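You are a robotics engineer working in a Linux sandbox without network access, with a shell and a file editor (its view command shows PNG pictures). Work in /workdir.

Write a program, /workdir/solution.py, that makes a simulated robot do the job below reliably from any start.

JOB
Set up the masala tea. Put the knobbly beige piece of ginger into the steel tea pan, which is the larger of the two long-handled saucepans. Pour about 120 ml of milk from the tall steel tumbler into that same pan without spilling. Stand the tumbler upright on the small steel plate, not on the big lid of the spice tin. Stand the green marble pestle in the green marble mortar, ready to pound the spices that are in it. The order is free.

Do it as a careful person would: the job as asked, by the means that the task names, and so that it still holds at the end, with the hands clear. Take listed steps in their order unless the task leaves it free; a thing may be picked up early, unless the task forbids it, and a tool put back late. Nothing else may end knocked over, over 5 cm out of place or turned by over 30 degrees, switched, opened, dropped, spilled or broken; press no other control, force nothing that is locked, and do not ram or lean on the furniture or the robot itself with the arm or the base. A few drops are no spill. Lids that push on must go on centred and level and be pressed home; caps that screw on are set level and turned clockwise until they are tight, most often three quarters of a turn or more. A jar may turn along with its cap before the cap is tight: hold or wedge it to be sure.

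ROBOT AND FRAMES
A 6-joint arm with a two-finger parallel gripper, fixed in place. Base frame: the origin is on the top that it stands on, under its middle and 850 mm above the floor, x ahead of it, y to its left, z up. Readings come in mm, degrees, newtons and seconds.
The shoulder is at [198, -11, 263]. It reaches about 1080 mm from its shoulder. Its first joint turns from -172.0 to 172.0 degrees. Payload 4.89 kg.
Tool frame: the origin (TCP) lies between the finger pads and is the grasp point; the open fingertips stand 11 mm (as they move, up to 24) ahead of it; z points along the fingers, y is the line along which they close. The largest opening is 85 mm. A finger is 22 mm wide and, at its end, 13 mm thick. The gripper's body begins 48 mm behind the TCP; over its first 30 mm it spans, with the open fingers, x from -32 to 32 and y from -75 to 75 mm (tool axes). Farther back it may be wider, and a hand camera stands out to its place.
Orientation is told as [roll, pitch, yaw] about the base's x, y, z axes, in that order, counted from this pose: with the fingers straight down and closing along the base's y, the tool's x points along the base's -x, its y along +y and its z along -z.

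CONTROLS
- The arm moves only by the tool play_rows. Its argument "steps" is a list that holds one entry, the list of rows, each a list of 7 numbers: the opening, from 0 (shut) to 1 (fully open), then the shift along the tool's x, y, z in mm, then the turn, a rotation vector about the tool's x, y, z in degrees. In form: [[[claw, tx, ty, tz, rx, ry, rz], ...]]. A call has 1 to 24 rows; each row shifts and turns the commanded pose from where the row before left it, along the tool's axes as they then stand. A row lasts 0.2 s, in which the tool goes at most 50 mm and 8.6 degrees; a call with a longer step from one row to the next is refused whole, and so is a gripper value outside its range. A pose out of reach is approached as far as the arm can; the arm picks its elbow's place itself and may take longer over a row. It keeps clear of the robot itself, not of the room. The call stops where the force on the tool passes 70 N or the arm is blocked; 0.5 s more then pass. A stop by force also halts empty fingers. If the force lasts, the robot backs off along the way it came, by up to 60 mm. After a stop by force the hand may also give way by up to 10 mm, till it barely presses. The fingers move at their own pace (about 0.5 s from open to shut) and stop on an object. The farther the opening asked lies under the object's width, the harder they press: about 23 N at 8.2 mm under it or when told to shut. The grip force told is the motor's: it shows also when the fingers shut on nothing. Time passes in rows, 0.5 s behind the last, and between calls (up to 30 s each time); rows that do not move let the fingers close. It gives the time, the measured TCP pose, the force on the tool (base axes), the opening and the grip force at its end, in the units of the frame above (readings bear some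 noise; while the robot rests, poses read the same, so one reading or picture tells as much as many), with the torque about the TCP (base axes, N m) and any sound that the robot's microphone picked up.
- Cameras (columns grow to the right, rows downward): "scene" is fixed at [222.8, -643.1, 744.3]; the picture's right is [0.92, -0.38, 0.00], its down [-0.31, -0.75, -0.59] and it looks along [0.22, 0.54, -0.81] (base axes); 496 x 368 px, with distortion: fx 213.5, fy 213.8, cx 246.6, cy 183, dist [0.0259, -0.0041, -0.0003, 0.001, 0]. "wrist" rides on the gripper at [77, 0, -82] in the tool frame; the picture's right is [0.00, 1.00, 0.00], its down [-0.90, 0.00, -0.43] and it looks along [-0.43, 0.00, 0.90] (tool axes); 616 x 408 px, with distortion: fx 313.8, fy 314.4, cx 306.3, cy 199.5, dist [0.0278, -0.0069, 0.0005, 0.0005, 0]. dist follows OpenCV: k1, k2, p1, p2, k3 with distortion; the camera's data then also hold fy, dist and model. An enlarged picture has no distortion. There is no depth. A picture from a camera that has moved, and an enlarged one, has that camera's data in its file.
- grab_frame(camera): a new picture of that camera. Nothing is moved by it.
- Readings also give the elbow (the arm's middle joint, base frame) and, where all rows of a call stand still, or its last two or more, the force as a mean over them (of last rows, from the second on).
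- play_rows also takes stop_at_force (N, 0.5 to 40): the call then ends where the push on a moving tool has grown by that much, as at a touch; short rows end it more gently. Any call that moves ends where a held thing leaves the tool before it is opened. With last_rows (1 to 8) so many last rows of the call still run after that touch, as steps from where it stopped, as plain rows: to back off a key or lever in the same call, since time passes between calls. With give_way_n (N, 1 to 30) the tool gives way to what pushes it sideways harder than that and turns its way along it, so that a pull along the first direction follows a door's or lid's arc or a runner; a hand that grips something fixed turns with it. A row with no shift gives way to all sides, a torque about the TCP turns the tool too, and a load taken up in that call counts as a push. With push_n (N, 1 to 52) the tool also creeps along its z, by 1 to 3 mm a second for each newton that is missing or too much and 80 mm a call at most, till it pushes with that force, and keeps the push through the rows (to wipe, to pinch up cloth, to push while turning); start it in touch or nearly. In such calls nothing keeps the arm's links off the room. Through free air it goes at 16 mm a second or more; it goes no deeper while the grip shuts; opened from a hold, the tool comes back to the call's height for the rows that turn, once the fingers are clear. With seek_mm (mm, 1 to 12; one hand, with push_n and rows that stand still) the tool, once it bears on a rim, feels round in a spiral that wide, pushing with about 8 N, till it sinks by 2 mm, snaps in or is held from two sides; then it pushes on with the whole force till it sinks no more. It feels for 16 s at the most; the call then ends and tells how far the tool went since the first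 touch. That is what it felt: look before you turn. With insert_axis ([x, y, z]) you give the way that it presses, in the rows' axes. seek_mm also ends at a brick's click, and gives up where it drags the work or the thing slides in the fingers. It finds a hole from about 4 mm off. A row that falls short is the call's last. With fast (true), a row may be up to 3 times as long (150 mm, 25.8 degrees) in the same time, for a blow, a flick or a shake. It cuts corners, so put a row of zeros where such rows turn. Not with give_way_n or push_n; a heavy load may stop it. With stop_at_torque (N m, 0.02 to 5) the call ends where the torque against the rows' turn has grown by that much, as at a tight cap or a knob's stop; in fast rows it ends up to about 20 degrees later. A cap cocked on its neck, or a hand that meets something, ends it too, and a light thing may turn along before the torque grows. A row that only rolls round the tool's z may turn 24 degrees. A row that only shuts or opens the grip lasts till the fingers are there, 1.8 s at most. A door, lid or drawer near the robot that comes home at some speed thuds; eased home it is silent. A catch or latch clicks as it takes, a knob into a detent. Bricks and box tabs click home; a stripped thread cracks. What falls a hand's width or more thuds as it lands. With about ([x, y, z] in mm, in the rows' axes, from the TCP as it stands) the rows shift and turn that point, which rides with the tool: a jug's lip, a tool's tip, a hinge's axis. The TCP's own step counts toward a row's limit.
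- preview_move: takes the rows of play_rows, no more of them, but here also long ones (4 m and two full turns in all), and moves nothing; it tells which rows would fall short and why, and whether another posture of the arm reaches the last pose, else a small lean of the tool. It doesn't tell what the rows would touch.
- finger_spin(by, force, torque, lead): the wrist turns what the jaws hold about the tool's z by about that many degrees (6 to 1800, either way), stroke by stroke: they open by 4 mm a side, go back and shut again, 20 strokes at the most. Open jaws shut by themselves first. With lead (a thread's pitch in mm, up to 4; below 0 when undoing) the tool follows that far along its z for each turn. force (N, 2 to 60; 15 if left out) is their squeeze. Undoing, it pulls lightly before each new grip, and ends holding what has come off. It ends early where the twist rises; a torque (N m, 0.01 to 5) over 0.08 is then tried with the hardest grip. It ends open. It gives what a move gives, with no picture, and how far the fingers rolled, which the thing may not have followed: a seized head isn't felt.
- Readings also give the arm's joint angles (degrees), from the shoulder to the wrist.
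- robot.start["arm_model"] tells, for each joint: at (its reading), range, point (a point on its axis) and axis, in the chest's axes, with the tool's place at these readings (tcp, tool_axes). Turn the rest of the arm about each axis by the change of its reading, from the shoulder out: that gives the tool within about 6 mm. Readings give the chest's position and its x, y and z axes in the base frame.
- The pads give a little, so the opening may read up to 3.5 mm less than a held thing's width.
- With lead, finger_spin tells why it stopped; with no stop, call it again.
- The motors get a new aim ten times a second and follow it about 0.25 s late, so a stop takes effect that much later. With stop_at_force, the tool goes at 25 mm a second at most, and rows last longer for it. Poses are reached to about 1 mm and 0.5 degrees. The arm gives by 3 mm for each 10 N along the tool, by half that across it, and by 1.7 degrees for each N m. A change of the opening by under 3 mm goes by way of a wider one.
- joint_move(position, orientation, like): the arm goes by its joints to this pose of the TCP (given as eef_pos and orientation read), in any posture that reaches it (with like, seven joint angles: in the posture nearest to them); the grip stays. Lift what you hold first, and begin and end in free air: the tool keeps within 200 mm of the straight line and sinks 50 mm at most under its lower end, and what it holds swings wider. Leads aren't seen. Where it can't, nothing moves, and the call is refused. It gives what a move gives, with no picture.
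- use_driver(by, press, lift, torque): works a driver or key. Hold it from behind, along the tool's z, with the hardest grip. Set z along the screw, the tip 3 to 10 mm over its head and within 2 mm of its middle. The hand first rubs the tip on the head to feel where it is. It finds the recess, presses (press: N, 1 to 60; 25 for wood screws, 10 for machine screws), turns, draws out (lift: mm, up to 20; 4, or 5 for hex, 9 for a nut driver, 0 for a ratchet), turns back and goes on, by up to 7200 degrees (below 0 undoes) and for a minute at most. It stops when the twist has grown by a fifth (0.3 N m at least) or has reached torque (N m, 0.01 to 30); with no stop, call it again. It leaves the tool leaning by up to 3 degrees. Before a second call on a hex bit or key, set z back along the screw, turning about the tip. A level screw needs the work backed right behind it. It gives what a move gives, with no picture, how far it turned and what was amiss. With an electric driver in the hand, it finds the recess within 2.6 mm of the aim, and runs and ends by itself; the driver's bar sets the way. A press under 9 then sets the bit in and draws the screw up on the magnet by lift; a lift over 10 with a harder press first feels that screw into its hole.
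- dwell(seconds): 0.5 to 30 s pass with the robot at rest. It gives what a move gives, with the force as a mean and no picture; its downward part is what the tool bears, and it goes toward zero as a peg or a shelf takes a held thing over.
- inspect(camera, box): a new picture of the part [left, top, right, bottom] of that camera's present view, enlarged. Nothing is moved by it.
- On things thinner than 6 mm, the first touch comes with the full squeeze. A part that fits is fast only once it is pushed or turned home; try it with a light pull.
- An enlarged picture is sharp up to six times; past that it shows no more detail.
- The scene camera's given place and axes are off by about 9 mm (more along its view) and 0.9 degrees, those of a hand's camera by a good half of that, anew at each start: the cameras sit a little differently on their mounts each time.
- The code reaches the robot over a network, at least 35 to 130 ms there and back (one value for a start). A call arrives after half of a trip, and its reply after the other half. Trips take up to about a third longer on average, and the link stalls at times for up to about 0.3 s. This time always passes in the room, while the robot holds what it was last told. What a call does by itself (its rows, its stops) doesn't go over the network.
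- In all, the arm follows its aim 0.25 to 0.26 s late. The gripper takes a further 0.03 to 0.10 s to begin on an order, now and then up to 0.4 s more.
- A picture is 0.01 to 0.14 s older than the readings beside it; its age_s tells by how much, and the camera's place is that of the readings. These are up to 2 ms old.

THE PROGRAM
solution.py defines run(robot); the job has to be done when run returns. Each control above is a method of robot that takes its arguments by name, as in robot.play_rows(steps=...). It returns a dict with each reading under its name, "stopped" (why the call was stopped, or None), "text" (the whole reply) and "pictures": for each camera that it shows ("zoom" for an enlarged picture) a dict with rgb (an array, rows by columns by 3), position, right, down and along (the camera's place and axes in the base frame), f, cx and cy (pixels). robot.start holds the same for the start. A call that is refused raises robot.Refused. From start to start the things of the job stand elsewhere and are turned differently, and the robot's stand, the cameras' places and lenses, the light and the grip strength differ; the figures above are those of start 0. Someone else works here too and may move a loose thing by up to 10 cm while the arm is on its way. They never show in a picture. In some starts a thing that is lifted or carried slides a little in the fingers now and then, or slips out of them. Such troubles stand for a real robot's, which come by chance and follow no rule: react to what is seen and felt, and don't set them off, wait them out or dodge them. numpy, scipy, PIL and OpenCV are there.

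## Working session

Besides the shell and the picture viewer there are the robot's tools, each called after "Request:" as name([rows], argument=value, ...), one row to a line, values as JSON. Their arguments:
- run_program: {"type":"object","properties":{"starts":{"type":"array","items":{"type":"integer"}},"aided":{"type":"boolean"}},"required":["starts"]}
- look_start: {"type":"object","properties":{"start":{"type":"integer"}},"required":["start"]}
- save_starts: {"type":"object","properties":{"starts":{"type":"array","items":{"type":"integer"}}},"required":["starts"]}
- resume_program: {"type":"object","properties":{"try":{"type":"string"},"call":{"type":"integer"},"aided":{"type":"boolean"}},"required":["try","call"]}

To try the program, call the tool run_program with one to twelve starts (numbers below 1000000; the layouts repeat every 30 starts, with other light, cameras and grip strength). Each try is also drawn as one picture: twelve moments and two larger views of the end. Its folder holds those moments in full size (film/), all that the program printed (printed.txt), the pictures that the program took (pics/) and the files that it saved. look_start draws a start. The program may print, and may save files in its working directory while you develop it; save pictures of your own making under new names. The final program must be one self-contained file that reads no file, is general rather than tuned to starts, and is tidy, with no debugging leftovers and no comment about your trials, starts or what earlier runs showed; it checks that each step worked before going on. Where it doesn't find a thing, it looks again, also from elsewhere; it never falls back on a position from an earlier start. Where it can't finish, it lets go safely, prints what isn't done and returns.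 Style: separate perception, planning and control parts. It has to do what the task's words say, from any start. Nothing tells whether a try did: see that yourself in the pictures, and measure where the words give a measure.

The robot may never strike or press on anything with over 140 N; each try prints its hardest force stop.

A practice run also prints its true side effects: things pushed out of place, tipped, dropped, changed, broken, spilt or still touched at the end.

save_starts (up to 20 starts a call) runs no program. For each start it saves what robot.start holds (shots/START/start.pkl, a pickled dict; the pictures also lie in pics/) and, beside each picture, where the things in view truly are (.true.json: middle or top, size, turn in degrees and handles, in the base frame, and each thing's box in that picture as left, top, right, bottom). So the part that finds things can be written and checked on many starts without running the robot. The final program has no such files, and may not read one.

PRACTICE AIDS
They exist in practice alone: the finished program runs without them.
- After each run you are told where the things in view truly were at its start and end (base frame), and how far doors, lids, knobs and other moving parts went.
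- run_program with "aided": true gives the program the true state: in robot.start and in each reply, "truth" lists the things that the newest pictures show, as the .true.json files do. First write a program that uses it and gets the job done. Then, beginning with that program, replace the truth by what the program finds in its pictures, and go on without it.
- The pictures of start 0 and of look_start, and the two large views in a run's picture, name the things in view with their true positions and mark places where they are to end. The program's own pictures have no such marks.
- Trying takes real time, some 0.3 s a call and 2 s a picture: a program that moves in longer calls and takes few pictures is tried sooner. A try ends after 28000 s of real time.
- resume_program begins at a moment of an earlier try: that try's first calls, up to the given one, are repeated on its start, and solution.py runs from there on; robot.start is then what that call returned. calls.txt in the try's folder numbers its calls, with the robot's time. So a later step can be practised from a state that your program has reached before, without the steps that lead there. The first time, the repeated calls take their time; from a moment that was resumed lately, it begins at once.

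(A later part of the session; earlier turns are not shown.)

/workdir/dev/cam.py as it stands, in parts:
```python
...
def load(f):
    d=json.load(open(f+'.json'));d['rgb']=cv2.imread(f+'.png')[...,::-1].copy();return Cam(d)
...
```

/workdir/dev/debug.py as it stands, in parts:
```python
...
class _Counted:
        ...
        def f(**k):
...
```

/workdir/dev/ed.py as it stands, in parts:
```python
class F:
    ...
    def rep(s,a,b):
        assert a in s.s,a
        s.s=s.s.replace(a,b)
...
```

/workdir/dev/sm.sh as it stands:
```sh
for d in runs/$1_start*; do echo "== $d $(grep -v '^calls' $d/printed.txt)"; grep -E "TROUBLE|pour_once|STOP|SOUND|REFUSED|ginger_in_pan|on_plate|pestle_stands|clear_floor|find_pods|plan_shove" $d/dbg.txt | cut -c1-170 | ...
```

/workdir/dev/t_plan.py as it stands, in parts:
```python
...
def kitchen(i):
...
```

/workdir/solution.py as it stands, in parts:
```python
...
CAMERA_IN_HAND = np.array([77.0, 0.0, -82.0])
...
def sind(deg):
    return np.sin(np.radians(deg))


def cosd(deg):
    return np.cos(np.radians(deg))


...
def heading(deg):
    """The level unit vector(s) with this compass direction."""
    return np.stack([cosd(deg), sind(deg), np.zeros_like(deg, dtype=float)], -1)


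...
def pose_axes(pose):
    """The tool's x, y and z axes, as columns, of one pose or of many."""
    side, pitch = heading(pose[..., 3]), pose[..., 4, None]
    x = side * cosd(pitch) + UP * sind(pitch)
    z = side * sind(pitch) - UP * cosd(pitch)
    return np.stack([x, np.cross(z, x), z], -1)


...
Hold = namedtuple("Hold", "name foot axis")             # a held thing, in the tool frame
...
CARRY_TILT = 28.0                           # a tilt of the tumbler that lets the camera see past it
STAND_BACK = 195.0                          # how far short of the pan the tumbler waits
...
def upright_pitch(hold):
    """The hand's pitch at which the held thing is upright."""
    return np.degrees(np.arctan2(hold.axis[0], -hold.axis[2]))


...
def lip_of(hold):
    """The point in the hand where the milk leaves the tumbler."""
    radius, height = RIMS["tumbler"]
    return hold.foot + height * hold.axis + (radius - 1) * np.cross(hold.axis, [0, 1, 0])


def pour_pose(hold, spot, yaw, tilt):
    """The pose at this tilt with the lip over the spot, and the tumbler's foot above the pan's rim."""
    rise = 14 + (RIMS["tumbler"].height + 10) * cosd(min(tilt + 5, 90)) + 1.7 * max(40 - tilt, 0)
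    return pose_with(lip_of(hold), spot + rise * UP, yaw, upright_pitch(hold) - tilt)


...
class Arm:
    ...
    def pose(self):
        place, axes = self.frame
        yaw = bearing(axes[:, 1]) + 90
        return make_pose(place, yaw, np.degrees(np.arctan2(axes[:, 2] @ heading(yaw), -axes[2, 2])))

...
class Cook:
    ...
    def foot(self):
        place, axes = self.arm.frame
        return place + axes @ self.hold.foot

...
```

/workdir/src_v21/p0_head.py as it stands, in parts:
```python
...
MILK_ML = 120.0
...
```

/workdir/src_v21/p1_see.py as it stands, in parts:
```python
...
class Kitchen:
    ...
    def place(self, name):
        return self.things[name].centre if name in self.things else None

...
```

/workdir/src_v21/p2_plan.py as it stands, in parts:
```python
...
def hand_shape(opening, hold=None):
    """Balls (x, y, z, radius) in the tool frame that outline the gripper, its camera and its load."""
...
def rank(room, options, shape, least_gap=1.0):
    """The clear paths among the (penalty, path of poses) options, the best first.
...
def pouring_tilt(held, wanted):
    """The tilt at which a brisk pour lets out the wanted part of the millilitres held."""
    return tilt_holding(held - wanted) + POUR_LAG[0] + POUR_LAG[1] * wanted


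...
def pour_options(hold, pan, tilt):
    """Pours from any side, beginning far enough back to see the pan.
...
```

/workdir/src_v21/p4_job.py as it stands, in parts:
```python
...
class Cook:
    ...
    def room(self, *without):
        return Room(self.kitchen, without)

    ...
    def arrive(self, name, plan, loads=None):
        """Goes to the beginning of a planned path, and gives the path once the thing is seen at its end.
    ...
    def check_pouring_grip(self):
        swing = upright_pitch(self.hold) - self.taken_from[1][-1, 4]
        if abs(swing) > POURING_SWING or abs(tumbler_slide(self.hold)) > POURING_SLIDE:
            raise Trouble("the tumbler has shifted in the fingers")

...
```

```bash
cd /workdir; cat dev/build.sh; cat dev/sm2.sh; cat dev/debug.py; cat dev/ed.py; ls runs | tail -15
```

```text
cd /workdir; cat src/p0_head.py src/p1_see.py src/p2_plan.py src/p3_control.py src/p4_job.py > solution.py
[ "$1" = final ] || cat dev/debug.py >> solution.py
python3 -c "exec(open('/workdir/solution.py').read())"
sh /workdir/dev/sm.sh $1 | sed -E 's/ginger_in_pan True/G/g; s/tumbler_on_plate True/T/g; s/pestle_stands True/P/g; s/clear_floor yaw [0-9-]+/cf/g; s/find_pods [-0-9]+\|//g; s/plan_shove ([a-z]*) [^|]*/shove/g; s/pour_once extra//g; s/(TROUBLE in [a-z_ ]+)[^|]*/\1/g' | cut -c1-900


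# ---- development only
import pickle as _pk, time as _time
np.set_printoptions(precision=1, suppress=True, linewidth=200)
_LOG=[];_S={'calls':0}
def _p(*a):
    with open('dbg.txt','a') as f: print(*a,file=f)
def _fmt(r):
    if isinstance(r,Hold): return f'hold foot{r.foot} up{upright_pitch(r):.1f}'
    if isinstance(r,Piece): return f'{r.centre} az{bearing(r.axis):.0f} el{np.degrees(np.arcsin(np.clip(r.axis[2],-1,1))):.0f}'
    if isinstance(r,tuple): return ' '.join(_fmt(x) for x in r)
    if isinstance(r,float): return f'{r:.2f}'
    return str(r)
def _wrap(cls,name,show):
    f=getattr(cls,name) if isinstance(cls,type) else cls[name]
    def g(*a,**k):
        try: r=f(*a,**k)
        except Trouble as e:
            if not getattr(e,'told',0): e.told=1;_p(f'[{_S["calls"]}] TROUBLE in',name,e,_S['cook'].arm.pose,_S['cook'].arm.width,str(_S.get('stop'))[:150])
            raise
        t=show(a,r) if show else None
        if t: _p(f'[{_S["calls"]}]',name,t)
        return r
    setattr(cls,name,g) if isinstance(cls,type) else cls.__setitem__(name,g)
_wrap(Cook,'survey',lambda a,r:f"dir{bearing(a[0].kitchen.counter.along):.1f} {a[0].kitchen.counter[2]:.0f} h{bearing(a[0].kitchen.handle) if a[0].kitchen.handle is not None else 0:.0f} "+'; '.join(f'{k} {v.centre[:2]}'+(f' {bearing(v.axis):.0f}' if k=='pestle' else '') for k,v in a[0].kitchen.things.items()))
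_wrap(Kitchen,'confirm',lambda a,r:f'{a[2]} {r} {_fmt(a[0].things[a[2]])} pic{len(_LOG)-1}')
for _n in('find_held_tumbler','find_held_pestle','find_pestle_in_mortar'): _wrap(globals(),_n,lambda a,r:_fmt(r)+f' pic{len(_LOG)-1} w{_S["cook"].arm.width}')
_wrap(Cook,'take',lambda a,r:f'{a[1]} {a[0].taken_from[1][-1]} w{a[0].arm.width} {_fmt(a[0].hold)}')
_wrap(Cook,'pour_once',lambda a,r:f'extra {a[1]:.1f} poured {a[0].milk.poured:.0f} left {a[0].milk.left:.0f}')
_wrap(Cook,'touch_down',lambda a,r:f'{_fmt(r)} {a[0].foot()[:2]}')
for _n in('ginger_in_pan','tumbler_on_plate','pestle_stands','bed_pestle','stand_tumbler','rub','track_pestle'): _wrap(Cook,_n,lambda a,r:_fmt(r))
for _n in('snap','go','move','locate','arrive','check_grip','reach_in','shove_free','add_ginger','pour_milk','park_tumbler','stand_pestle'): _wrap(Cook,_n,None)
_wrap(globals(),'find_pods',lambda a,r:f'{r:.0f}')
_wrap(Cook,'clear_floor',lambda a,r:f'yaw {a[2]:.0f} {_fmt(r)}')
_wrap(Arm,'reaches',lambda a,r:None if r else f'NO {a[1][-1]}')
_wrap(Arm,'weigh',lambda a,r:f'{r/MILK_N_PER_ML:.1f} {a[0].pose[3:]}')
_wrap(globals(),'plan_shove',lambda a,r:f'{a[2]} {len(r)} '+(f'{r[0][4]} {r[0][-2]}' if r else ''))
_ta=Arm.take_aim
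def _ta2(self,axes):
    if not self.reading.get('stopped') and not _S.get('last_stop') and (self.miss(self.aim)>[2.5,1]).any(): _p(f'[{_S["calls"]}] miss',self.miss(self.aim),self.pose)
    _ta(self,axes)
Arm.take_aim=_ta2
_snap=Cook.view
def _snap2(self):
    v=_snap(self);k=self.kitchen;_LOG.append(dict(pic=v.picture,frame=self.arm.frame,mount=k.mount.copy(),neutral=k.neutral,things={n:tuple(t) for n,t in k.things.items()},hold=self.hold and tuple(self.hold),call=_S['calls'],counter=k.counter and tuple(k.counter),burner=k.burner,handle=k.handle,width=self.arm.width));return v
Cook.view=_snap2
_init=Cook.__init__
def _init2(self,robot): _init(self,robot);_S['cook']=self
Cook.__init__=_init2
class _Counted:
    def __init__(s,r): s.r=r;s.start=r.start;s.Refused=r.Refused
    def __getattr__(s,n):
        def f(**k):
            _S['calls']+=1
            try: o=getattr(s.r,n)(**k)
            except s.Refused as e: _p('REFUSED',n,e);raise
            if n=='dwell' and k['seconds']>20: _p('   dwell',np.array(o['mean force'])/MILK_N_PER_ML)
            if n=='play_rows': _S['last_stop']=o.get('stopped')
            if o.get('stopped'):
                _S['stop']=o['stopped']
                if 'stop_at_force' not in k: _p(f'[{_S["calls"]}] STOP',o['text'][:300])
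            if n!='preview_move' and any(w in o['text'] for w in('thud','click','crack')): _p(f'[{_S["calls"]}] SOUND',o['text'][-160:])
            return o
        return f
_run=run
def run(robot):
    t=_time.process_time()
    try: _run(_Counted(robot))
    finally:
        _pk.dump(_LOG,open('log.pkl','wb'));print('calls',_S['calls'],'pics',len(_LOG),'cpu',round(_time.process_time()-t),'t',_S['cook'].arm.reading.get('t'))
class F:
    def __init__(s,n): s.p='/workdir/src/'+{0:'p0_head',1:'p1_see',2:'p2_plan',3:'p3_control',4:'p4_job'}[n]+'.py' if isinstance(n,int) else n;s.s=open(s.p).read()
    def cut(s,a,b,new): i=s.s.index(a);s.s=s.s[:i]+new+s.s[s.s.index(b,i):]
    def rep(s,a,b):
        assert a in s.s,a
        s.s=s.s.replace(a,b)
    def __enter__(s): return s
    def __exit__(s,t,*a):
        if t is None: open(s.p,'w').write(s.s)
037_start417
037_start418
037_start419
038_start420
038_start421
038_start422
038_start423
038_start424
038_start425
038_start426
038_start427
038_start428
038_start429
038_start430
038_start431
```

```bash
cd /workdir; cat src/p1_see.py
```

```text
# ======================================================================================
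# Perception: calibrated pictures, and finding the things in them
# ======================================================================================

Piece = namedtuple("Piece", "centre axis")              # the pestle's axis runs from head to knob
Hold = namedtuple("Hold", "name foot axis")             # a held thing, in the tool frame
Fit = namedtuple("Fit", "centre axis support")


class Counter(namedtuple("Counter", "along inward front")):
    """The worktop: its two directions, and how far inward its front edge is."""

    @property
    def wall(self):
        return self.front + WORKTOP_DEPTH

    def point(self, u, v, z=0.0):
        return u * self.along + v * self.inward + z * UP

    def holds(self, points, border=0.0):
        depth = points @ self.inward
        return (depth > self.front + border) & (depth < self.wall - border)


class View:
    """A picture with its camera's geometry.

    mount corrects the camera's given place (shift, then turn, in the hand's axes), neutral is the
    colour that grey things have in this camera, and covered marks the pixels that a held tumbler hides.
    """

    def __init__(self, picture, hand_axes=np.eye(3), mount=np.zeros(6), neutral=None):
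        self.picture, self.hand_axes = picture, hand_axes
        self.focal = np.array([picture["f"], picture.get("fy", picture["f"])])
        self.middle = np.array([picture["cx"], picture["cy"]])
        self.dist = np.array(picture.get("dist", np.zeros(5)), float)
        self.rgb = np.asarray(picture["rgb"], np.float32) + 6
        self.size = np.array(self.rgb.shape[1::-1])
        self.light = np.log(self.rgb.mean(-1))
        self.neutral = self.dark_tint() if neutral is None else neutral
        self.covered = np.zeros(self.light.shape, bool)
        self.remount(mount)

    def remount(self, mount):
        axes = np.array([self.picture[k] for k in ("right", "down", "along")], float)
        self.eye = self.picture["position"] + self.hand_axes @ mount[:3]
        self.axes = axes @ turn(self.hand_axes @ mount[3:]).T
        return self

    def dark_tint(self):
        """The colour of the darker parts of the picture, which are mostly the grey worktop."""
        low, high = np.percentile(self.light, (12, 40))
        pixels = self.rgb[(self.light >= low) & (self.light <= high)]
        return np.median(pixels / pixels.mean(1, keepdims=True), axis=0)

    def colours(self):
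        """The white-balanced picture, and its log ratios of red to green and green to blue."""
        rgb = cv2.GaussianBlur(self.rgb / self.neutral.astype(np.float32), (0, 0), 0.7)
        return rgb, np.log(rgb[..., 0] / rgb[..., 1]), np.log(rgb[..., 1] / rgb[..., 2])

    def project(self, points):
        local = (points - self.eye) @ self.axes.T
        depth = np.maximum(local[..., 2], 1e-3)
        x, y = np.clip(local[..., 0] / depth, -2, 2), np.clip(local[..., 1] / depth, -2, 2)
        k1, k2, p1, p2 = self.dist[:4]
        r2 = x * x + y * y
        gain = 1 + k1 * r2 + k2 * r2 * r2
        return np.stack([x * gain + 2 * p1 * x * y + p2 * (r2 + 2 * x * x),
                         y * gain + 2 * p2 * x * y + p1 * (r2 + 2 * y * y)], -1) * self.focal + self.middle

    def inside(self, pixels, border=2):
        return ((pixels >= border) & (pixels <= self.size - 1 - border)).all(-1)

    def shows(self, point, border=20):
        return bool(self.inside(self.project(point), border))

    def rays(self, pixels):
        flat = ((np.asarray(pixels, float) - self.middle) / self.focal).reshape(-1, 1, 2)
        flat = cv2.undistortPoints(flat, np.eye(3), self.dist).reshape(-1, 2)
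        return unit(np.column_stack([flat, np.ones(len(flat))]) @ self.axes)

    def on_level(self, pixels, z):
        """Where these pixels' rays meet the height z."""
        rays = self.rays(pixels)
        return self.eye + rays * (z - self.eye[2]) / np.minimum(rays[:, 2:], -1e-3)

    def sample(self, image, pixels):
        pixels = pixels.astype(np.float32)
        return cv2.remap(np.asarray(image, np.float32), pixels[..., 0], pixels[..., 1], cv2.INTER_LINEAR,
                         borderMode=cv2.BORDER_REPLICATE)

    def outline(self, centre, radius, bottom, top):
        """The mask of the pixels that an upright cylinder covers."""
        return self.hull(np.vstack([circle(at_height(centre, z), UP, radius, 32)[0] for z in (bottom, top)]))

    def hull(self, points):
        mask = np.zeros(self.light.shape, np.uint8)
        points = points[(points - self.eye) @ self.axes[2] > 10]
        if len(points) > 2:
            cv2.fillConvexPoly(mask, cv2.convexHull(self.project(points).round().astype(np.int32)), 1)
        return mask > 0


def level_grid(low, high, step, z):
    x, y = np.meshgrid(np.arange(low[0], high[0], step), np.arange(low[1], high[1], step))
    return np.stack([x, y, np.full(x.shape, float(z))], -1)


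def blobs(mask, least):
    """The pixels (column, row) of each connected patch of at least that size."""
    _, labels, stats, _ = cv2.connectedComponentsWithStats(mask.astype(np.uint8))
    return [np.argwhere(labels == i)[:, ::-1].astype(float)
            for i in np.flatnonzero(stats[1:, cv2.CC_STAT_AREA] >= least) + 1]


def spread(points):
    """The middle of level points, the compass direction of their long side, and both extents."""
    middle = points.mean(0)
    variances, directions = np.linalg.eigh(np.cov(points[:, :2].T))
    return middle, bearing(directions[:, 1]), np.sqrt(12 * np.maximum(variances[::-1], 0))


def marble_green(view):
    """How much greener than grey each pixel is, in light or shade; zero for other hues."""
    rgb, _, yellow = view.colours()
    return np.where((yellow > -0.06) & (yellow < 0.24), (rgb[..., 1] - rgb[..., 0]) / (rgb[..., 1] + 30), 0)


def find_counter(views):
    """The worktop, from its long straight front edge against the reddish floor; or None."""
    grid = level_grid((100, -1000), (1200, 900), 3, 0)
    points, normals = [], []
    for view in views:
        pixels = view.project(grid)
        floor = (view.sample(view.colours()[1], pixels) > 0.15).astype(np.float32)
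        dy, dx = np.gradient(cv2.GaussianBlur(floor, (0, 0), 1.2))
        edge = view.inside(pixels, 8) & (np.hypot(dx, dy) > 0.24)
        points.append(grid[edge])
        normals.append(-heading(np.degrees(np.arctan2(dy[edge], dx[edge]))))
    points, normals = np.vstack(points), np.vstack(normals)
    on_edge = np.zeros(len(points), bool)
    for inward in heading(np.arange(0.0, 360.0, 1.0)):
        facing, depth = normals @ inward > 0.95, points @ inward
        counts, depths = np.histogram(depth[facing], np.arange(-1000, 0, 5))
        near = facing & (np.abs(depth - depths[np.argmax(np.convolve(counts, [1, 1, 1], "same"))] - 2.5) < 12)
        if near.sum() > on_edge.sum():
            on_edge = near
    if on_edge.sum() < 200:
        return None
    middle, direction, _ = spread(points[on_edge])
    along = heading(direction) * np.sign(cosd(direction))
    inward = np.cross(UP, along) * -np.sign(middle @ np.cross(UP, along))
    return Counter(along, inward, middle @ inward)


def edge_field(view, grid):
    """Edge directions on a level grid, as complex numbers of doubled angle and up to unit size."""
    pixels = view.project(grid)
    light = cv2.GaussianBlur(view.sample(view.light, pixels), (0, 0), 0.6)
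    dy, dx = np.gradient(light)
    slope = dx + 1j * dy
    seen = view.inside(pixels)
    return seen * slope ** 2 / (np.abs(slope) ** 2 + 0.035 ** 2), seen


def ring_scores(view, kind, grid, step):
    """For each grid point, how well this kind of rim fits round it."""
    radius = RIMS[kind].radius
    field, seen = edge_field(view, grid)
    span = np.arange(-int(radius / step) - 3, int(radius / step) + 4) * step
    offset = span[None] + 1j * span[:, None]
    ring = np.exp(-0.5 * ((np.abs(offset) - radius) / 1.0) ** 2)
    ring /= ring.sum()
    share = signal.fftconvolve(seen.astype(np.float32), ring, "same")
    score = signal.fftconvolve(field, ring * np.exp(-2j * np.angle(offset)), "same").real
    score /= np.maximum(share, 0.7)
    if kind == "mortar":
        band = (np.abs(np.abs(offset) - radius - 6) < 4).astype(np.float32)
        green = view.sample(view.colours()[1], view.project(grid)) < -0.07
        green = signal.fftconvolve(green * seen, band / band.sum(), "same") / np.maximum(share, 0.7)
        score = np.minimum(1.0, green + 0.1) * (score + green) / 2
    return score


def search_rim(views, kind, grid, step, allowed):
    """The few best allowed places on the grid for this kind of rim, as far as any fit."""
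    scores = np.sort([ndimage.maximum_filter(ring_scores(view, kind, grid, step), 7)
                      for view in views], axis=0)
    score = allowed * ndimage.gaussian_filter(scores[-2:].mean(0), 2.0)
    places = []
    while len(places) < 4 and score.max() > 0.33:
        places.append(grid[np.unravel_index(np.argmax(score), score.shape)])
        score[np.linalg.norm(grid - places[-1], axis=-1) < 20] = 0
    return places


def fit_rim(view, kind, centre, axis=UP, reach=8.0, loose=False):
    """Fits a rim to the edges near its expected outline: sliding level, or in any way if loose."""
    radius, sign = RIMS[kind].radius, 1.0 if kind == "mortar" else -1.0
    light = cv2.GaussianBlur(view.light, (0, 0), 0.6)
    _, outward = circle(centre, axis, radius, 96)
    scale = view.focal[0] / np.linalg.norm(centre - view.eye)
    tilts = outward[[0, 24]]

    def ring(p):
        if loose:
            return centre + p[:3] + radius * outward @ turn(p[3:] @ tilts).T
        return centre + [p[0], p[1], 0] + (radius + p[2]) * outward

    p = np.zeros(5 if loose else 3)
    for width in (reach, reach / 2, max(reach / 4, 1.5), 1.5):
        pixels = view.project(ring(p))
        normals = unit(np.roll(pixels, -1, 0) - np.roll(pixels, 1, 0) + 1e-9)[:, ::-1] * [1, -1]
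        normals *= np.sign(((pixels - pixels.mean(0)) * normals).sum())
        span = max(width * scale, 2.0)
        offsets = np.linspace(-span, span, int(span * 4) + 1)
        lines = pixels[:, None] + offsets[:, None] * normals[:, None]
        slope = sign * (view.sample(light, lines + 0.7 * normals[:, None])
                        - view.sample(light, lines - 0.7 * normals[:, None]))
        best = np.argmax(slope * (1 - 0.3 * (offsets / span) ** 2), axis=1)
        seen = view.inside(pixels, 3) & (view.sample(view.covered, pixels[None])[0] < 0.5)
        used = seen & (slope[np.arange(len(best)), best] > 0.05)
        if used.sum() < 20:
            return Fit(centre, axis, 0.0)
        edges = lines[np.arange(len(best)), best]

        def misses(q):
            return ((view.project(ring(q)) - edges) * normals).sum(1)[used]

        p = optimize.least_squares(lambda q: np.append(misses(q), 0 if loose else 2 * scale * q[2]),
                                   p, loss="cauchy", f_scale=max(span / 5, 0.5)).x
    support = (np.abs(misses(p)) < max(0.9, 0.5 * scale)).sum() / max(seen.sum(), 64)
    if loose:
        return Fit(centre + p[:3], turn(p[3:] @ tilts) @ axis, support)
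    return Fit(centre + [p[0], p[1], 0], axis, support if abs(p[2]) < min(1.5 + 0.03 * radius, 3.2) else 0.0)


def evidence(fits):
    """How much the (view, fit) pairs of one rim speak for it.

    Views along one ray count as one, as they cannot tell a small high rim from a wide low one.
    """
    rays = [unit(fit.centre - view.eye) for view, fit in fits]
    return sum(fit.support ** 3 / sum(angle_between(ray, other) < 10 for other in rays)
               for ray, (_, fit) in zip(rays, fits))


def calibrate(sightings, mount):
    """The hand camera's mount error that makes all sightings of each rim agree on one place.

    A sighting is (view, label of the rim's stay at one place, its height, its middle's pixel).
    """
    labels = sorted({s[1] for s in sightings})
    which = np.array([labels.index(s[1]) for s in sightings])

    def places(mount):
        return np.array([view.remount(mount).on_level(pixel, z)[0, :2]
                         for view, _, z, pixel in sightings])

    first = places(mount)
    noise = np.array([0.2 + (view.eye[2] - z) / 1200 for view, _, z, _ in sightings])[:, None]

    def misses(p):
        errors = (places(p[:6]) - p[6:].reshape(-1, 2)[which]) / noise
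        return np.concatenate([errors.ravel(), p[:6] / [6, 6, 6, 0.6, 0.6, 0.6]])

    p = np.concatenate([mount] + [np.median(first[which == i], 0) for i in range(len(labels))])
    for scale in (8.0, 2.0):
        p = optimize.least_squares(misses, p, loss="cauchy", f_scale=scale, ftol=1e-4).x
    return p[:6]


def find_handle(views, pan):
    """The compass direction of the pan's handle: the spoke with an edge along both its sides."""
    grid = level_grid(pan[:2] - 240, pan[:2] + 240, 2.0, 212.0)
    directions = np.arange(-180.0, 180.0, 1.0)
    along, across = np.meshgrid(np.arange(90.0, 215.0, 4.0), np.arange(-14.0, 15.0, 2.0))
    spokes = (pan + along[..., None] * heading(directions)[:, None, None]
              + across[..., None] * heading(directions + 90)[:, None, None])
    cells = np.round((spokes - grid[0, 0]) / 2.0).astype(int)
    total = np.zeros(len(directions))
    for view in views:
        field = edge_field(view, grid)[0][cells[..., 1], cells[..., 0]]
        lines = -(field * np.exp(-2j * np.radians(directions))[:, None, None]).real.mean(2)
        total += np.minimum(lines[:, :5].max(1), lines[:, -5:].max(1))
    return directions[np.argmax(ndimage.gaussian_filter1d(total, 1.5, mode="wrap"))]


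def ginger_patches(view, hidden=False):
    """The pixels of each beige patch."""
    rgb, red, yellow = view.colours()
    mask = (yellow > 0.22) & (yellow - red > 0.13) & (red > 0.02) & (red < 0.22)
    mask &= (rgb[..., 1] - rgb[..., 2] > 11) & ~np.asarray(hidden)
    return blobs(cv2.morphologyEx(mask.astype(np.uint8), cv2.MORPH_CLOSE, np.ones((3, 3))), 25)


def find_ginger(view, floor, hidden=False):
    """All patches of the ginger's colour and size, taken to lie on a surface at that height."""
    found = []
    for pixels in ginger_patches(view, hidden):
        if view.inside(pixels).all():
            middle, direction, extent = spread(view.on_level(pixels, floor + GINGER_HEIGHT / 2))
            if 16 < extent[0] < 38 and 11 < extent[1] < 29:
                found.append(Piece(middle, heading(direction)))
    return found


def pestle_cover(view, rays, pestle):
    """For each ray, how far the pestle covers it, from 0 to 1."""
    eye = view.eye - pestle.centre
    along = rays @ pestle.axis
    nearest = (along * (eye @ pestle.axis) - rays @ eye) / np.maximum(1 - along ** 2, 1e-3)
    ends = np.sort([(s * PESTLE_HALF * pestle.axis - eye) @ rays.T for s in (-1, 1)], axis=0)
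    depth = np.clip(nearest, *ends)[:, None] + np.linspace(-14, 14, 9)
    s = eye @ pestle.axis + depth * along[:, None]
    out = np.sqrt(np.maximum(eye @ eye + 2 * depth * (rays @ eye)[:, None] + depth ** 2 - s ** 2, 0))
< truncated lines 317-404 >
...r[:2] - 15, mortar[:2] + 16, 1.5, MORTAR_FLOOR + PESTLE_HALF + 1).reshape(-1, 3)
    way, tilt, aside = np.reshape(np.meshgrid(np.arange(0, 360, 2), np.arange(21, 55, 3), [-3, 0, 3]), (3, -1, 1))
    rise = np.interp(tilt, *PESTLE_LEANING) - mortar[2]
    offset = RIMS["mortar"].radius - (PESTLE_RADIUS - rise * sind(tilt)) / cosd(tilt)
    toward = heading(way.ravel())
    leaning = mortar + rise * UP + offset * toward + aside * np.cross(UP, toward)
    centres = np.vstack([upright, leaning])
    axes = np.vstack([np.tile(UP, (len(upright), 1)), UP * cosd(tilt) + toward * sind(tilt)])
    contrast = np.mean([outline_contrast(view, green_as_mortar(view, mortar), centres, axes) for view in views], 0)
    best = np.argmax(contrast)
    return Piece(centres[best], axes[best]), 0.024 / max(contrast[best], 0.024)


def find_pods(view, mortar):
    """The compass direction of the cardamom pods in the mortar: the most yellow-green part of its floor."""
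    floor = at_height(mortar, MORTAR_FLOOR + 3)
    grid = level_grid(floor[:2] - 22, floor[:2] + 22, 0.5, floor[2])
    red, green, blue = np.moveaxis(view.sample(view.colours()[0], view.project(grid)), -1, 0)
    lime = (green - blue - 2 * np.maximum(red - green, 0)) * (np.linalg.norm(grid - floor, axis=-1) < 22)
    return bearing(grid[lime >= np.percentile(lime, 95)].mean(0) - floor)


def find_held_tumbler(view, frame):
    """How the tumbler sits in the hand, however it has slid or swung; and the share of its rim that fits.

    A rim that would be seen edge-on does not count, as any single edge fits it.
    """
    place, axes = frame
    radius, height = RIMS["tumbler"]
    pitch, above, ahead = np.reshape(np.meshgrid(np.arange(48.0, 100.0, 3.0), np.arange(-12.0, 82.0, 1.5),
                                                 np.arange(-2.0, 25.0, 1.5)), (3, -1, 1))
    ups = axes[:, 0] * sind(pitch) - axes[:, 2] * cosd(pitch)
    forwards = np.cross(ups, axes[:, 1])
    centres = place + above * ups + ahead * forwards
    angles = np.arange(0.0, 360.0, 12.0)[:, None]
    outward = forwards[:, None] * cosd(angles) + axes[:, 1] * sind(angles)
    light = cv2.GaussianBlur(view.light, (0, 0), 1.5)
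    inner, outer = (view.project(centres[:, None] + r * outward) for r in (radius - 1.2, radius + 1.6))
    steps = np.clip(view.sample(light, inner) - view.sample(light, outer), -0.25, 0.25)
    scores = (steps * view.inside(outer)).mean(1)
    fits = [fit_rim(view, "tumbler", centres[i], ups[i], reach=3.0, loose=True) for i in np.argsort(-scores)[:4]]
    fits = [fit._replace(support=fit.support * ((view.eye - fit.centre) @ fit.axis > 7)) for fit in fits]
    best = max(fits, key=lambda fit: fit.support)
    axis = unit(axes.T @ best.axis * [1, 0, 1])
    return Hold("tumbler", (axes.T @ (best.centre - place) - height * axis) * [1, 0, 1], axis), best.support


def pestle_outline(eye, centre, axis):
    """Points on the pestle's outline and their outward directions: along the head's half, then round both ends."""
    side = unit(np.cross(axis, centre - eye))
    along, angles = np.arange(-44.0, 7.0, 2.5)[:, None], np.linspace(-45, 45, 9)[:, None]
    points = [centre + along * axis + s * np.interp(along, *PESTLE_PROFILE.T) * side for s in (-1, 1)]
    outwards = [np.tile(s * side, (len(along), 1)) for s in (-1, 1)]
    for end in (-1, 1):
        outward = end * np.cross(unit(centre + end * 46 * axis - eye), side) * cosd(angles) + side * sind(angles)
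        radial = outward - np.outer(outward @ axis, axis)
        reach = np.column_stack([outward @ axis, np.linalg.norm(radial, axis=1)]) @ PESTLE_PROFILE.T
        s, radius = PESTLE_PROFILE[reach.argmax(1)].T[..., None]
        points.append(centre + s * axis + radius * unit(radial))
        outwards.append(outward)
    return np.vstack(points), np.vstack(outwards)


def find_held_pestle(view, frame, hold):
    """How the pestle sits in the hand, however it has slid or swung; and the share of its outline that fits."""
    place, axes = frame
    rgb = cv2.GaussianBlur(view.rgb, (0, 0), 0.7)
    to_pads = ([0.0, 0.0, 8.0] - hold.foot) @ hold.axis
    pads = (hold.foot + to_pads * hold.axis) * [1, 0, 1]

    def moved(swing, slide, across, skew, aside):
        axis = unit(turn([0, swing, 0]) @ hold.axis + [0, sind(skew), 0])
        return pads + (slide - to_pads) * axis + across * np.cross(axis, [0, 1, 0]) + [0, aside, 0], axis

    def outline(p):
        foot, axis = moved(*p)
        return pestle_outline(view.eye, place + axes @ (foot + PESTLE_HALF * axis), axes @ axis)

    def edges_near(p, width):
        """The sharpest change of colour near each point of the outline: its size, place and normal."""
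        points, outward = outline(p)
        lines = points[:, None] + np.linspace(-width, width, 41)[:, None] * outward[:, None]
        inner, outer = (view.sample(rgb, view.project(lines + d * outward[:, None])) for d in (-0.4, 0.4))
        steps = np.linalg.norm(inner - outer, axis=-1)
        edges = lines[np.arange(len(lines)), steps.argmax(1)]
        rays = unit(edges - view.eye)
        return steps.max(1), edges, unit(outward - rays * (outward * rays).sum(1, keepdims=True))

    def sharpness(p):
        steps = np.sqrt(edges_near(p, 1.2)[0])
        return steps[:-18].mean() + steps[-18:].mean()

    def refine(p):
        for width in (3.0, 1.5, 1.0):
            _, edges, normals = edges_near(p, width)
            fit = optimize.least_squares(lambda q: np.append(((outline(q)[0] - edges) * normals).sum(1), 0.15 * q[2]),
                                         p, loss="cauchy", f_scale=width / 4)
            p = fit.x
        return (np.abs(fit.fun[:-1]) < 0.5).mean(), tuple(p)

    starts = [max((np.array([swing, slide, 0, skew, 0]) + 0.01
                   for swing, slide, skew in product(swings, range(-16, 13, 2), (-3, 0, 3))), key=sharpness)
              for swings in np.arange(-45, 25, 2).reshape(7, 5)]
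    support, best = max(refine(p) for p in [np.full(5, 0.01), *starts])
    foot, axis = moved(*best)
    return Hold("pestle", foot * [1, 0, 1], unit(axis * [1, 0, 1])), support


class MilkGauge:
    """The amounts of milk, from all weighings of the empty hand and of the held tumbler."""

    def __init__(self):
        self.empty, self.held, self.full = [], [], None

    def begin_pour(self):
        self.full = np.mean(self.held) if self.full is None else self.full
        self.held = []

    @property
    def left(self):
        return (np.mean(self.held) - np.mean(self.empty) - TUMBLER_WEIGHT) / MILK_N_PER_ML

    @property
    def poured(self):
        return 0.0 if self.full is None else (self.full - np.mean(self.held)) / MILK_N_PER_ML


class Kitchen:
    """What the pictures have shown: the hand camera's calibration, and where the things are."""

    def __init__(self):
        self.mount, self.neutral = np.zeros(6), None
        self.sightings, self.stays = [], dict.fromkeys(RIMS, 0)
        self.counter = self.burner = self.handle = None
        self.burner_is_sure = False
        self.things = {}

    def place(self, name):
        return self.things[name].centre if name in self.things else None

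    def view(self, picture, hand_axes):
        return View(picture, hand_axes, self.mount, self.neutral)

    def stove_point(self, u, v):
        return at_height(self.burner, 0) + self.counter.point(u, v)

    def on_stove(self, point):
        if self.burner is None:
            return False
        offset = point - self.stove_point(*STOVE_MIDDLE)
        return (abs(offset @ self.counter.along) < STOVE_HALF[0] - 5
                and abs(offset @ self.counter.inward) < STOVE_HALF[1] - 10)

    def read_counter(self, views):
        self.neutral = np.median([view.dark_tint() for view in views], axis=0)
        for view in views:
            view.neutral = self.neutral
        self.counter = find_counter(views) or self.counter

    def read_survey(self, views):
        """Finds all things anew from pictures that cover the worktop."""
        if not self.sightings:              # a first pass, to calibrate the camera roughly
            self.read_rims(views)
            self.read_counter(views)
            self.sightings = []
        self.read_rims(views)
        if "pan" in self.things:
            self.handle = heading(find_handle(views, self.place("pan")))
            if not self.burner_is_sure or apart(self.burner, self.place("pan")) > 130:
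                self.burner, self.burner_is_sure = self.place("pan"), False
        self.search(views, "pestle")
        self.search(views, "ginger")

    def read_rims(self, views):
        """Finds each round thing where it was, or else wherever it fits clearly better."""
        known, self.things = self.things, {}
        seen = {}
        for kind in RIMS:
            fits = self.rim_fits(views, kind, known[kind].centre) if kind in known else []
            if evidence(fits) < 1.2:
                rival = self.rim_search(views, kind, self.counter.point(650, self.counter.front + 330), 620)
                fits = rival if evidence(rival) > 1.3 * evidence(fits) else fits
            if fits:
                seen[kind] = fits
                self.things[kind] = Piece(np.median([fit.centre for _, fit in fits], axis=0), UP)
        self.note_rims(seen)
        for view in views:
            view.remount(self.mount)

    def rim_fits(self, views, kind, guess, reach=12.0):
        fits = [(view, fit_rim(view, kind, guess, reach=reach)) for view in views if view.shows(guess, 8)]
        return [(view, fit) for view, fit in fits if fit.support > 0.55]

    def rim_search(self, views, kind, middle, span):
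        """The fits of the best candidate within span of the middle that is none of the other things."""
        step = 2.0
        grid = level_grid(middle[:2] - span, middle[:2] + span, step, RIMS[kind].height)
        allowed = self.counter.holds(grid, -30) & (np.abs(grid[..., :2] - [20, 0]) > [140, 200]).any(-1)
        for other in set(RIMS) & set(self.things) - {kind}:
            if {kind, other} != {"tumbler", "plate"}:
                allowed &= (np.linalg.norm(grid[..., :2] - self.place(other)[:2], axis=-1)
                            > RIMS[other].radius + 0.6 * RIMS[kind].radius)
        candidates = [self.rim_fits(views, kind, place) for place in search_rim(views, kind, grid, step, allowed)]
        return max(candidates, key=evidence, default=[])

    def note_rims(self, seen):
        """Takes in new fits of rims: refines the calibration with them, then sets the places."""
        pixels = {kind: [view.project(fit.centre) for view, fit in fits] for kind, fits in seen.items()}
        if len(self.sightings) < 36:
            for kind in set(seen) & {"mortar", "pan", "tumbler", "plate"}:
                self.stays[kind] += len(seen[kind]) > 1 or apart(seen[kind][0][1].centre, self.place(kind)) > 6
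                self.sightings += [(view, (kind, self.stays[kind]), fit.centre[2], pixel)
                                   for (view, fit), pixel in zip(seen[kind], pixels[kind]) if fit.support > 0.75]
            if self.sightings:
                self.mount = calibrate(self.sightings, self.mount)
        for kind, fits in seen.items():
            places = [view.remount(self.mount).on_level(pixel, fit.centre[2])[0]
                      for (view, fit), pixel in zip(fits, pixels[kind])]
            self.things[kind] = Piece(np.median(places, axis=0), UP)

    def ginger_candidates(self, view):
        """The ginger-like pieces on the worktop or the stove, outside the vessels."""
        hidden = mortar_outline(view, self.place("mortar"))
        for kind in {"tin", "cup", "pan"} & set(self.things):
            hidden |= view.outline(self.place(kind), RIMS[kind].radius + 4,
                                   PAN_FLOOR if kind == "pan" else 0, RIMS[kind].height)
        found = [piece for floor in (0.0, STOVE_TOP) for piece in find_ginger(view, floor, hidden)
                 if self.on_stove(piece.centre) == (floor > 0)]
        return [piece for piece in found
                if self.counter.holds(piece.centre, -25) and 220 < np.hypot(*piece.centre[:2]) < 1130]

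    def pestle_candidate(self, views):
        """The pestle's best fit in these pictures and its misfit: on the worktop, or else in the mortar.

        Where it leans out of the mortar, it can look as if it stood behind it.
        """
        mortar = self.place("mortar")
        loose, misfit = min((find_loose_pestle(view, mortar) for view in views), key=lambda found: found[1])
        if mortar is not None and (misfit > 0.12 or loose.axis[2] > 0.5):
            free = [view for view, fit in self.rim_fits(views, "mortar", mortar) if fit.support > 0.65]
            inside = find_pestle_in_mortar(free, mortar) if free else (None, 1.0)
            if inside[1] < max(misfit, 0.12):
                return inside
        return loose, misfit

    def search(self, views, name):
        """Takes the best candidate in these pictures as the thing's place, if there is one."""
        if name == "pestle":
            pestle, misfit = self.pestle_candidate(views)
            if misfit < 0.25:
                self.things[name] = pestle
        elif name == "ginger":
            found = [piece for view in views for piece in self.ginger_candidates(view)]
            if found:
                self.things[name] = max(found, key=lambda a: sum(apart(a.centre, b.centre) < 12 for b in found))
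        else:
            fits = self.rim_search(views, name, self.place(name), 240)
            if fits:
                self.things[name] = Piece(fits[-1][1].centre, UP)

    def confirm(self, view, name):
        """Whether the picture shows the thing where it is expected; if so, its place is refined."""
        expected = self.things[name]
        if name in RIMS:
            fits = self.rim_fits([view], name, expected.centre, 8.0)
            if fits:
                self.note_rims({name: fits})
                if name == "pan" and not self.burner_is_sure:
                    self.burner, self.burner_is_sure = self.place("pan"), True
            return bool(fits)
        if name == "ginger":
            found = self.ginger_candidates(view)
        else:
            pestle, misfit = self.pestle_candidate([view])
            found = [pestle] if misfit < 0.16 and angle_between(pestle.axis, expected.axis) < 6 else []
        found = [piece for piece in found if np.linalg.norm(piece.centre - expected.centre) < 8]
        if found:
            from_above = angle_between(unit(view.eye - expected.centre), UP) < 12
            self.things[name] = found[0] if name == "pestle" or from_above else Piece(found[0].centre, expected.axis)
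        return bool(found)

    def ginger_is_in_pan(self, view):
        pan = self.place("pan")
        return any(apart(piece.centre, pan) < RIMS["pan"].radius for piece in find_ginger(view, PAN_FLOOR))
```

```bash
cd /workdir; export OMP_NUM_THREADS=1 OPENBLAS_NUM_THREADS=1; cat > dev/t_back.py <<'E'
exec(open('/workdir/solution.py').read().split('# ---- development only')[0])
import pickle
L=pickle.load(open('/workdir/runs/038_start420/log.pkl','rb'))
holds=[Hold(*l['hold']) for l in L if l['hold'] and l['hold'][0]=='tumbler']
for h in holds: print(h.foot.round(1), round(upright_pitch(h),1))
pan=np.array([600,0,209.])
def row(pose,pt):
    ax=pose_axes(pose); eye=pose[:3]+ax@CAMERA_IN_HAND
    al=ax@np.array([-.43,0,.9]); dn=ax@np.array([-.9,0,-.43])
    d=pt-eye
    return 199.5+314*(d@dn)/(d@al)
for up in (80,75,70,66):
    axis=np.array([sind(up),0,-cosd(up)])
    fw=np.cross(axis,[0,1,0])
    h=Hold('tumbler',5*fw-(104.5-48)*axis,axis)
    out=[]
    for k in (0,.6,.8,1,1.2):
        b=pour_pose(h,pan-STAND_BACK*heading(0.),0.,CARRY_TILT)+[0,0,0,0,k*(80-up)]
        out.append((round(row(b,pan)),round(row(b,pan-[75,0,0])),round(row(b,h.foot*0+b[:3]+pose_axes(b)@lip_of(h)))))
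    print(up,out)
E
python3 dev/t_back.py
```

```text
[-50.8  -0.2  24.2] 70.0
[-50.8  -0.   24.8] 69.5
[-51.6  -0.   24. ] 69.6
[-51.7  -0.   23.2] 70.0
[-51.5   0.   24.6] 69.2
[-51.4  -0.   24.3] 69.5
[-51.3   0.   24.7] 68.9
[-51.2  -0.   24.8] 69.0
[-51.1  -0.   25.6] 68.4
[-50.9  -0.   25.4] 68.7
[-51.3  -0.6  23.7] 70.0
[-50.9   0.   24.7] 69.6
[-51.6   0.   23.9] 69.6
[-51.9   0.   24. ] 70.0
[-51.7   0.   24.3] 69.3
[-51.6   0.   24. ] 69.5
[-51.1   0.   25.2] 68.8
[-51.2  -0.   24.5] 69.1
[-51.    0.   25.4] 68.4
[-51.2  -0.   25. ] 68.6
[-54.2   0.1  15.2] 80.1
[-53.9  -0.   16.8] 78.8
[-54.9  -0.   15.2] 79.1
[-54.5  -0.   15.4] 79.0
[-54.2  -0.   17.7] 78.2
80 [(55, 112, 117), (55, 112, 117), (55, 112, 117), (55, 112, 117), (55, 112, 117)]
75 [(28, 91, 111), (44, 104, 111), (50, 108, 111), (55, 112, 111), (60, 116, 111)]
70 [(0, 69, 106), (34, 95, 106), (44, 104, 106), (55, 112, 106), (65, 120, 106)]
66 [(-26, 51, 104), (25, 89, 104), (40, 100, 104), (55, 112, 104), (69, 123, 104)]
```

```bash
cd /workdir/dev; python3 - <<'E'
from ed import F
with F(2) as f:
    f.rep("""STAND_BACK = 195.0                          # how far short of the pan the tumbler waits
""","""STAND_BACK = 195.0                          # how far short of the pan the tumbler waits
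WAITING_PITCH = 52.0                        # the hand's least pitch that shows the pan from there
""")
    f.rep("""        back = pour_pose(hold, pan - STAND_BACK * heading(yaw), yaw, CARRY_TILT)
""","""        back = pour_pose(hold, pan - STAND_BACK * heading(yaw), yaw, CARRY_TILT)
        back[4] = max(back[4], WAITING_PITCH)
""")
E
cd ..; sh dev/build.sh; sh dev/sm2.sh 038 | head -5; cat runs/038_start420/dbg.txt | head -70
```

```text
== runs/038_start420 
G|TROUBLE in arrive the pan is not where it was |TROUBLE in arrive the pan is not where it was | 0.0 poured 127 left 71|T|cf 19.62|cf 17.42|P|
== runs/038_start421 
shove|shove|shove|G|TROUBLE in snap the tumbler has slid in the fingers |TROUBLE in pour_milk the tumbler has shifted in the fingers | 0.0 poured 125 left 74|T|cf 17.13|P|
== runs/038_start422 
[30] survey dir-44.9 -146 h135 mortar [ 402.7 -485.6]; pan [ 827.2 -515.4]; tin [587.  -19.9]; tumbler [ 354.8 -352.9]; plate [ 325.2 -154.9]; cup [ 480.6 -275.1]; pestle [ 460.7 -598.4] -24; ginger [ 543.9 -733.5]
[34] confirm pan True [ 827.1 -515.4  209. ] az0 el90 pic7
[38] confirm ginger True [ 544.2 -735.     7. ] az-162 el0 pic8
[44] confirm ginger True [ 543.3 -735.6    7. ] az-162 el0 pic9
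[51] take ginger [ 543.3 -735.6   24.9 -162.1    0. ] w20.9 hold foot[ 0.4  0.3 17.9] up90.1
[56] confirm pan True [ 826.9 -515.4  209. ] az0 el90 pic10
[67] confirm pan True [ 827.1 -515.1  209. ] az0 el90 pic11
[71] ginger_in_pan True
[79] miss [2.6 0.1] [ 202.7 -235.8  377.7  135.2   -4.6]
[95] survey dir-44.9 -146 h136 mortar [ 402.5 -485.5]; pan [ 827.2 -515.2]; tin [587.  -20.1]; tumbler [ 354.7 -353.3]; plate [ 325.  -155.1]; cup [ 480.1 -275.3]; pestle [ 460.4 -598.5] -24
[99] confirm tumbler True [ 354.8 -353.   104.5] az0 el90 pic18
   dwell [ 8.9 -2.   0. ]
   dwell [-4.9 -4.   3. ]
[103] weigh -1.5 [35.7 70. ]
[105] confirm tumbler True [ 355.3 -353.1  104.5] az0 el90 pic19
[112] take tumbler [ 351.2 -356.    56.5   36.    70. ] w70.4 hold foot[-50.8  -0.2  24.2] up70.0
[114] find_held_tumbler hold foot[-50.8  -0.   24.8] up69.5 0.95 pic20 w70.4
   dwell [   2.     4.  -282.1]
   dwell [  -1.    3. -286.]
[116] weigh 284.0 [35.7 70. ]
   dwell [   0.     0.  -275.1]
   dwell [   0.    0. -286.]
[120] weigh 280.6 [-18.2  41.5]
[122] find_held_tumbler hold foot[-51.6  -0.   24. ] up69.6 0.91 pic21 w70.4
[122] confirm pan False [ 827.2 -515.2  209. ] az0 el90 pic21
[126] find_held_tumbler hold foot[-51.7  -0.   23.2] up70.0 0.91 pic22 w70.4
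[126] confirm pan True [ 826.7 -515.2  209. ] az0 el90 pic22
   dwell [  -1.    -4.  -279.1]
   dwell [  -1.    -6.9 -285. ]
[130] weigh 282.1 [-18.1  42.3]
[132] find_held_tumbler hold foot[-51.5   0.   24.6] up69.2 0.92 pic23 w70.4
[132] confirm pan False [ 826.7 -515.2  209. ] az0 el90 pic23
[136] find_held_tumbler hold foot[-51.4  -0.   24.3] up69.5 0.90 pic24 w70.4
[136] confirm pan True [ 826.4 -515.3  209. ] az0 el90 pic24
   dwell [   3.    0. -284.]
   dwell [   4.   -3. -286.]
[140] weigh 285.0 [-18.   41.4]
[142] find_held_tumbler hold foot[-51.3   0.   24.7] up68.9 0.93 pic25 w70.4
[142] confirm pan False [ 826.4 -515.3  209. ] az0 el90 pic25
[146] find_held_tumbler hold foot[-51.2  -0.   24.8] up69.0 0.92 pic26 w70.4
[146] confirm pan True [ 826.6 -515.3  209. ] az0 el90 pic26
   dwell [  -2.     1.  -276.1]
   dwell [   2.    -5.9 -281.1]
[150] weigh 278.6 [-18.3  41.1]
[152] find_held_tumbler hold foot[-51.1  -0.   25.6] up68.4 0.95 pic27 w70.4
[152] confirm pan False [ 826.6 -515.3  209. ] az0 el90 pic27
[156] find_held_tumbler hold foot[-50.9  -0.   25.4] up68.7 0.95 pic28 w70.4
[156] confirm pan True [ 826.6 -515.3  209. ] az0 el90 pic28
[156] TROUBLE in arrive the pan is not where it was [ 634.1 -521.5  319.6    1.7   40.7] 70.4 None
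[161] find_held_tumbler hold foot[-50.5  -0.   26.7] up68.2 0.91 pic29 w70.4
[164] touch_down -0.28 [ 355.6 -353.8]
[166] stand_tumbler True
[174] miss [2.5 0.3] [ 179.5 -300.8  379.9  154.9   -4.5]
[189] survey dir-44.9 -146 h135 mortar [ 402.7 -485.2]; pan [ 827.3 -515.1]; tin [587.  -19.8]; tumbler [ 355.1 -353.8]; plate [ 325.2 -155.3]; cup [ 480.9 -274.9]; pestle [ 461.9 -598.3] -24
[193] confirm tumbler True [ 354.5 -353.8  104.5] az0 el90 pic35
   dwell [-1.   1.  -5.9]
   dwell [-4. -1. -2.]
[197] weigh 4.0 [35.8 70. ]
[199] confirm tumbler True [ 355.3 -354.2  104.5] az0 el90 pic36
[206] take tumbler [ 351.3 -357.1   56.5   36.    70. ] w70.3 hold foot[-51.3  -0.6  23.7] up70.0
[208] find_held_tumbler hold foot[-50.9   0.   24.7] up69.6 0.95 pic37 w70.3
   dwell [   0.     4.9 -282.1]
   dwell [  -1.    2. -284.]
[210] weigh 283.0 [35.9 70. ]
[213] miss [2.5 0.2] [ 583.7 -437.6  315.8  -18.1   41.6]
   dwell [  -5.9    1.  -281.1]
   dwell [   1.     0.  -281.1]
[215] weigh 281.1 [-18.1  41.6]
[217] find_held_tumbler hold foot[-51.6   0.   23.9] up69.6 0.92 pic38 w70.3
[217] confirm pan False [ 827.3 -515.1  209. ] az0 el90 pic38
```

```bash
cd /workdir/dev; python3 - <<'E'
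from ed import F
with F(4) as f:
    f.rep("""        most_tilt = pouring_tilt(milk.left, MILK_ML - milk.poured) + extra_tilt + 3
        path = self.arrive("pan", lambda: rank(self.room(), pour_options(self.hold, kitchen.place("pan"), most_tilt),
                                               hand_shape(arm.width, self.hold)), milk.held)
""","""
        def plan():
            self.check_pouring_grip()
            most_tilt = pouring_tilt(milk.left, MILK_ML - milk.poured) + extra_tilt + 3
            return rank(self.room(), pour_options(self.hold, kitchen.place("pan"), most_tilt),
                        hand_shape(arm.width, self.hold))

        path = self.arrive("pan", plan, milk.held)
""")
E
cd ..; sh dev/build.sh; cp -r src src_v22
```

```text
(no output)
```

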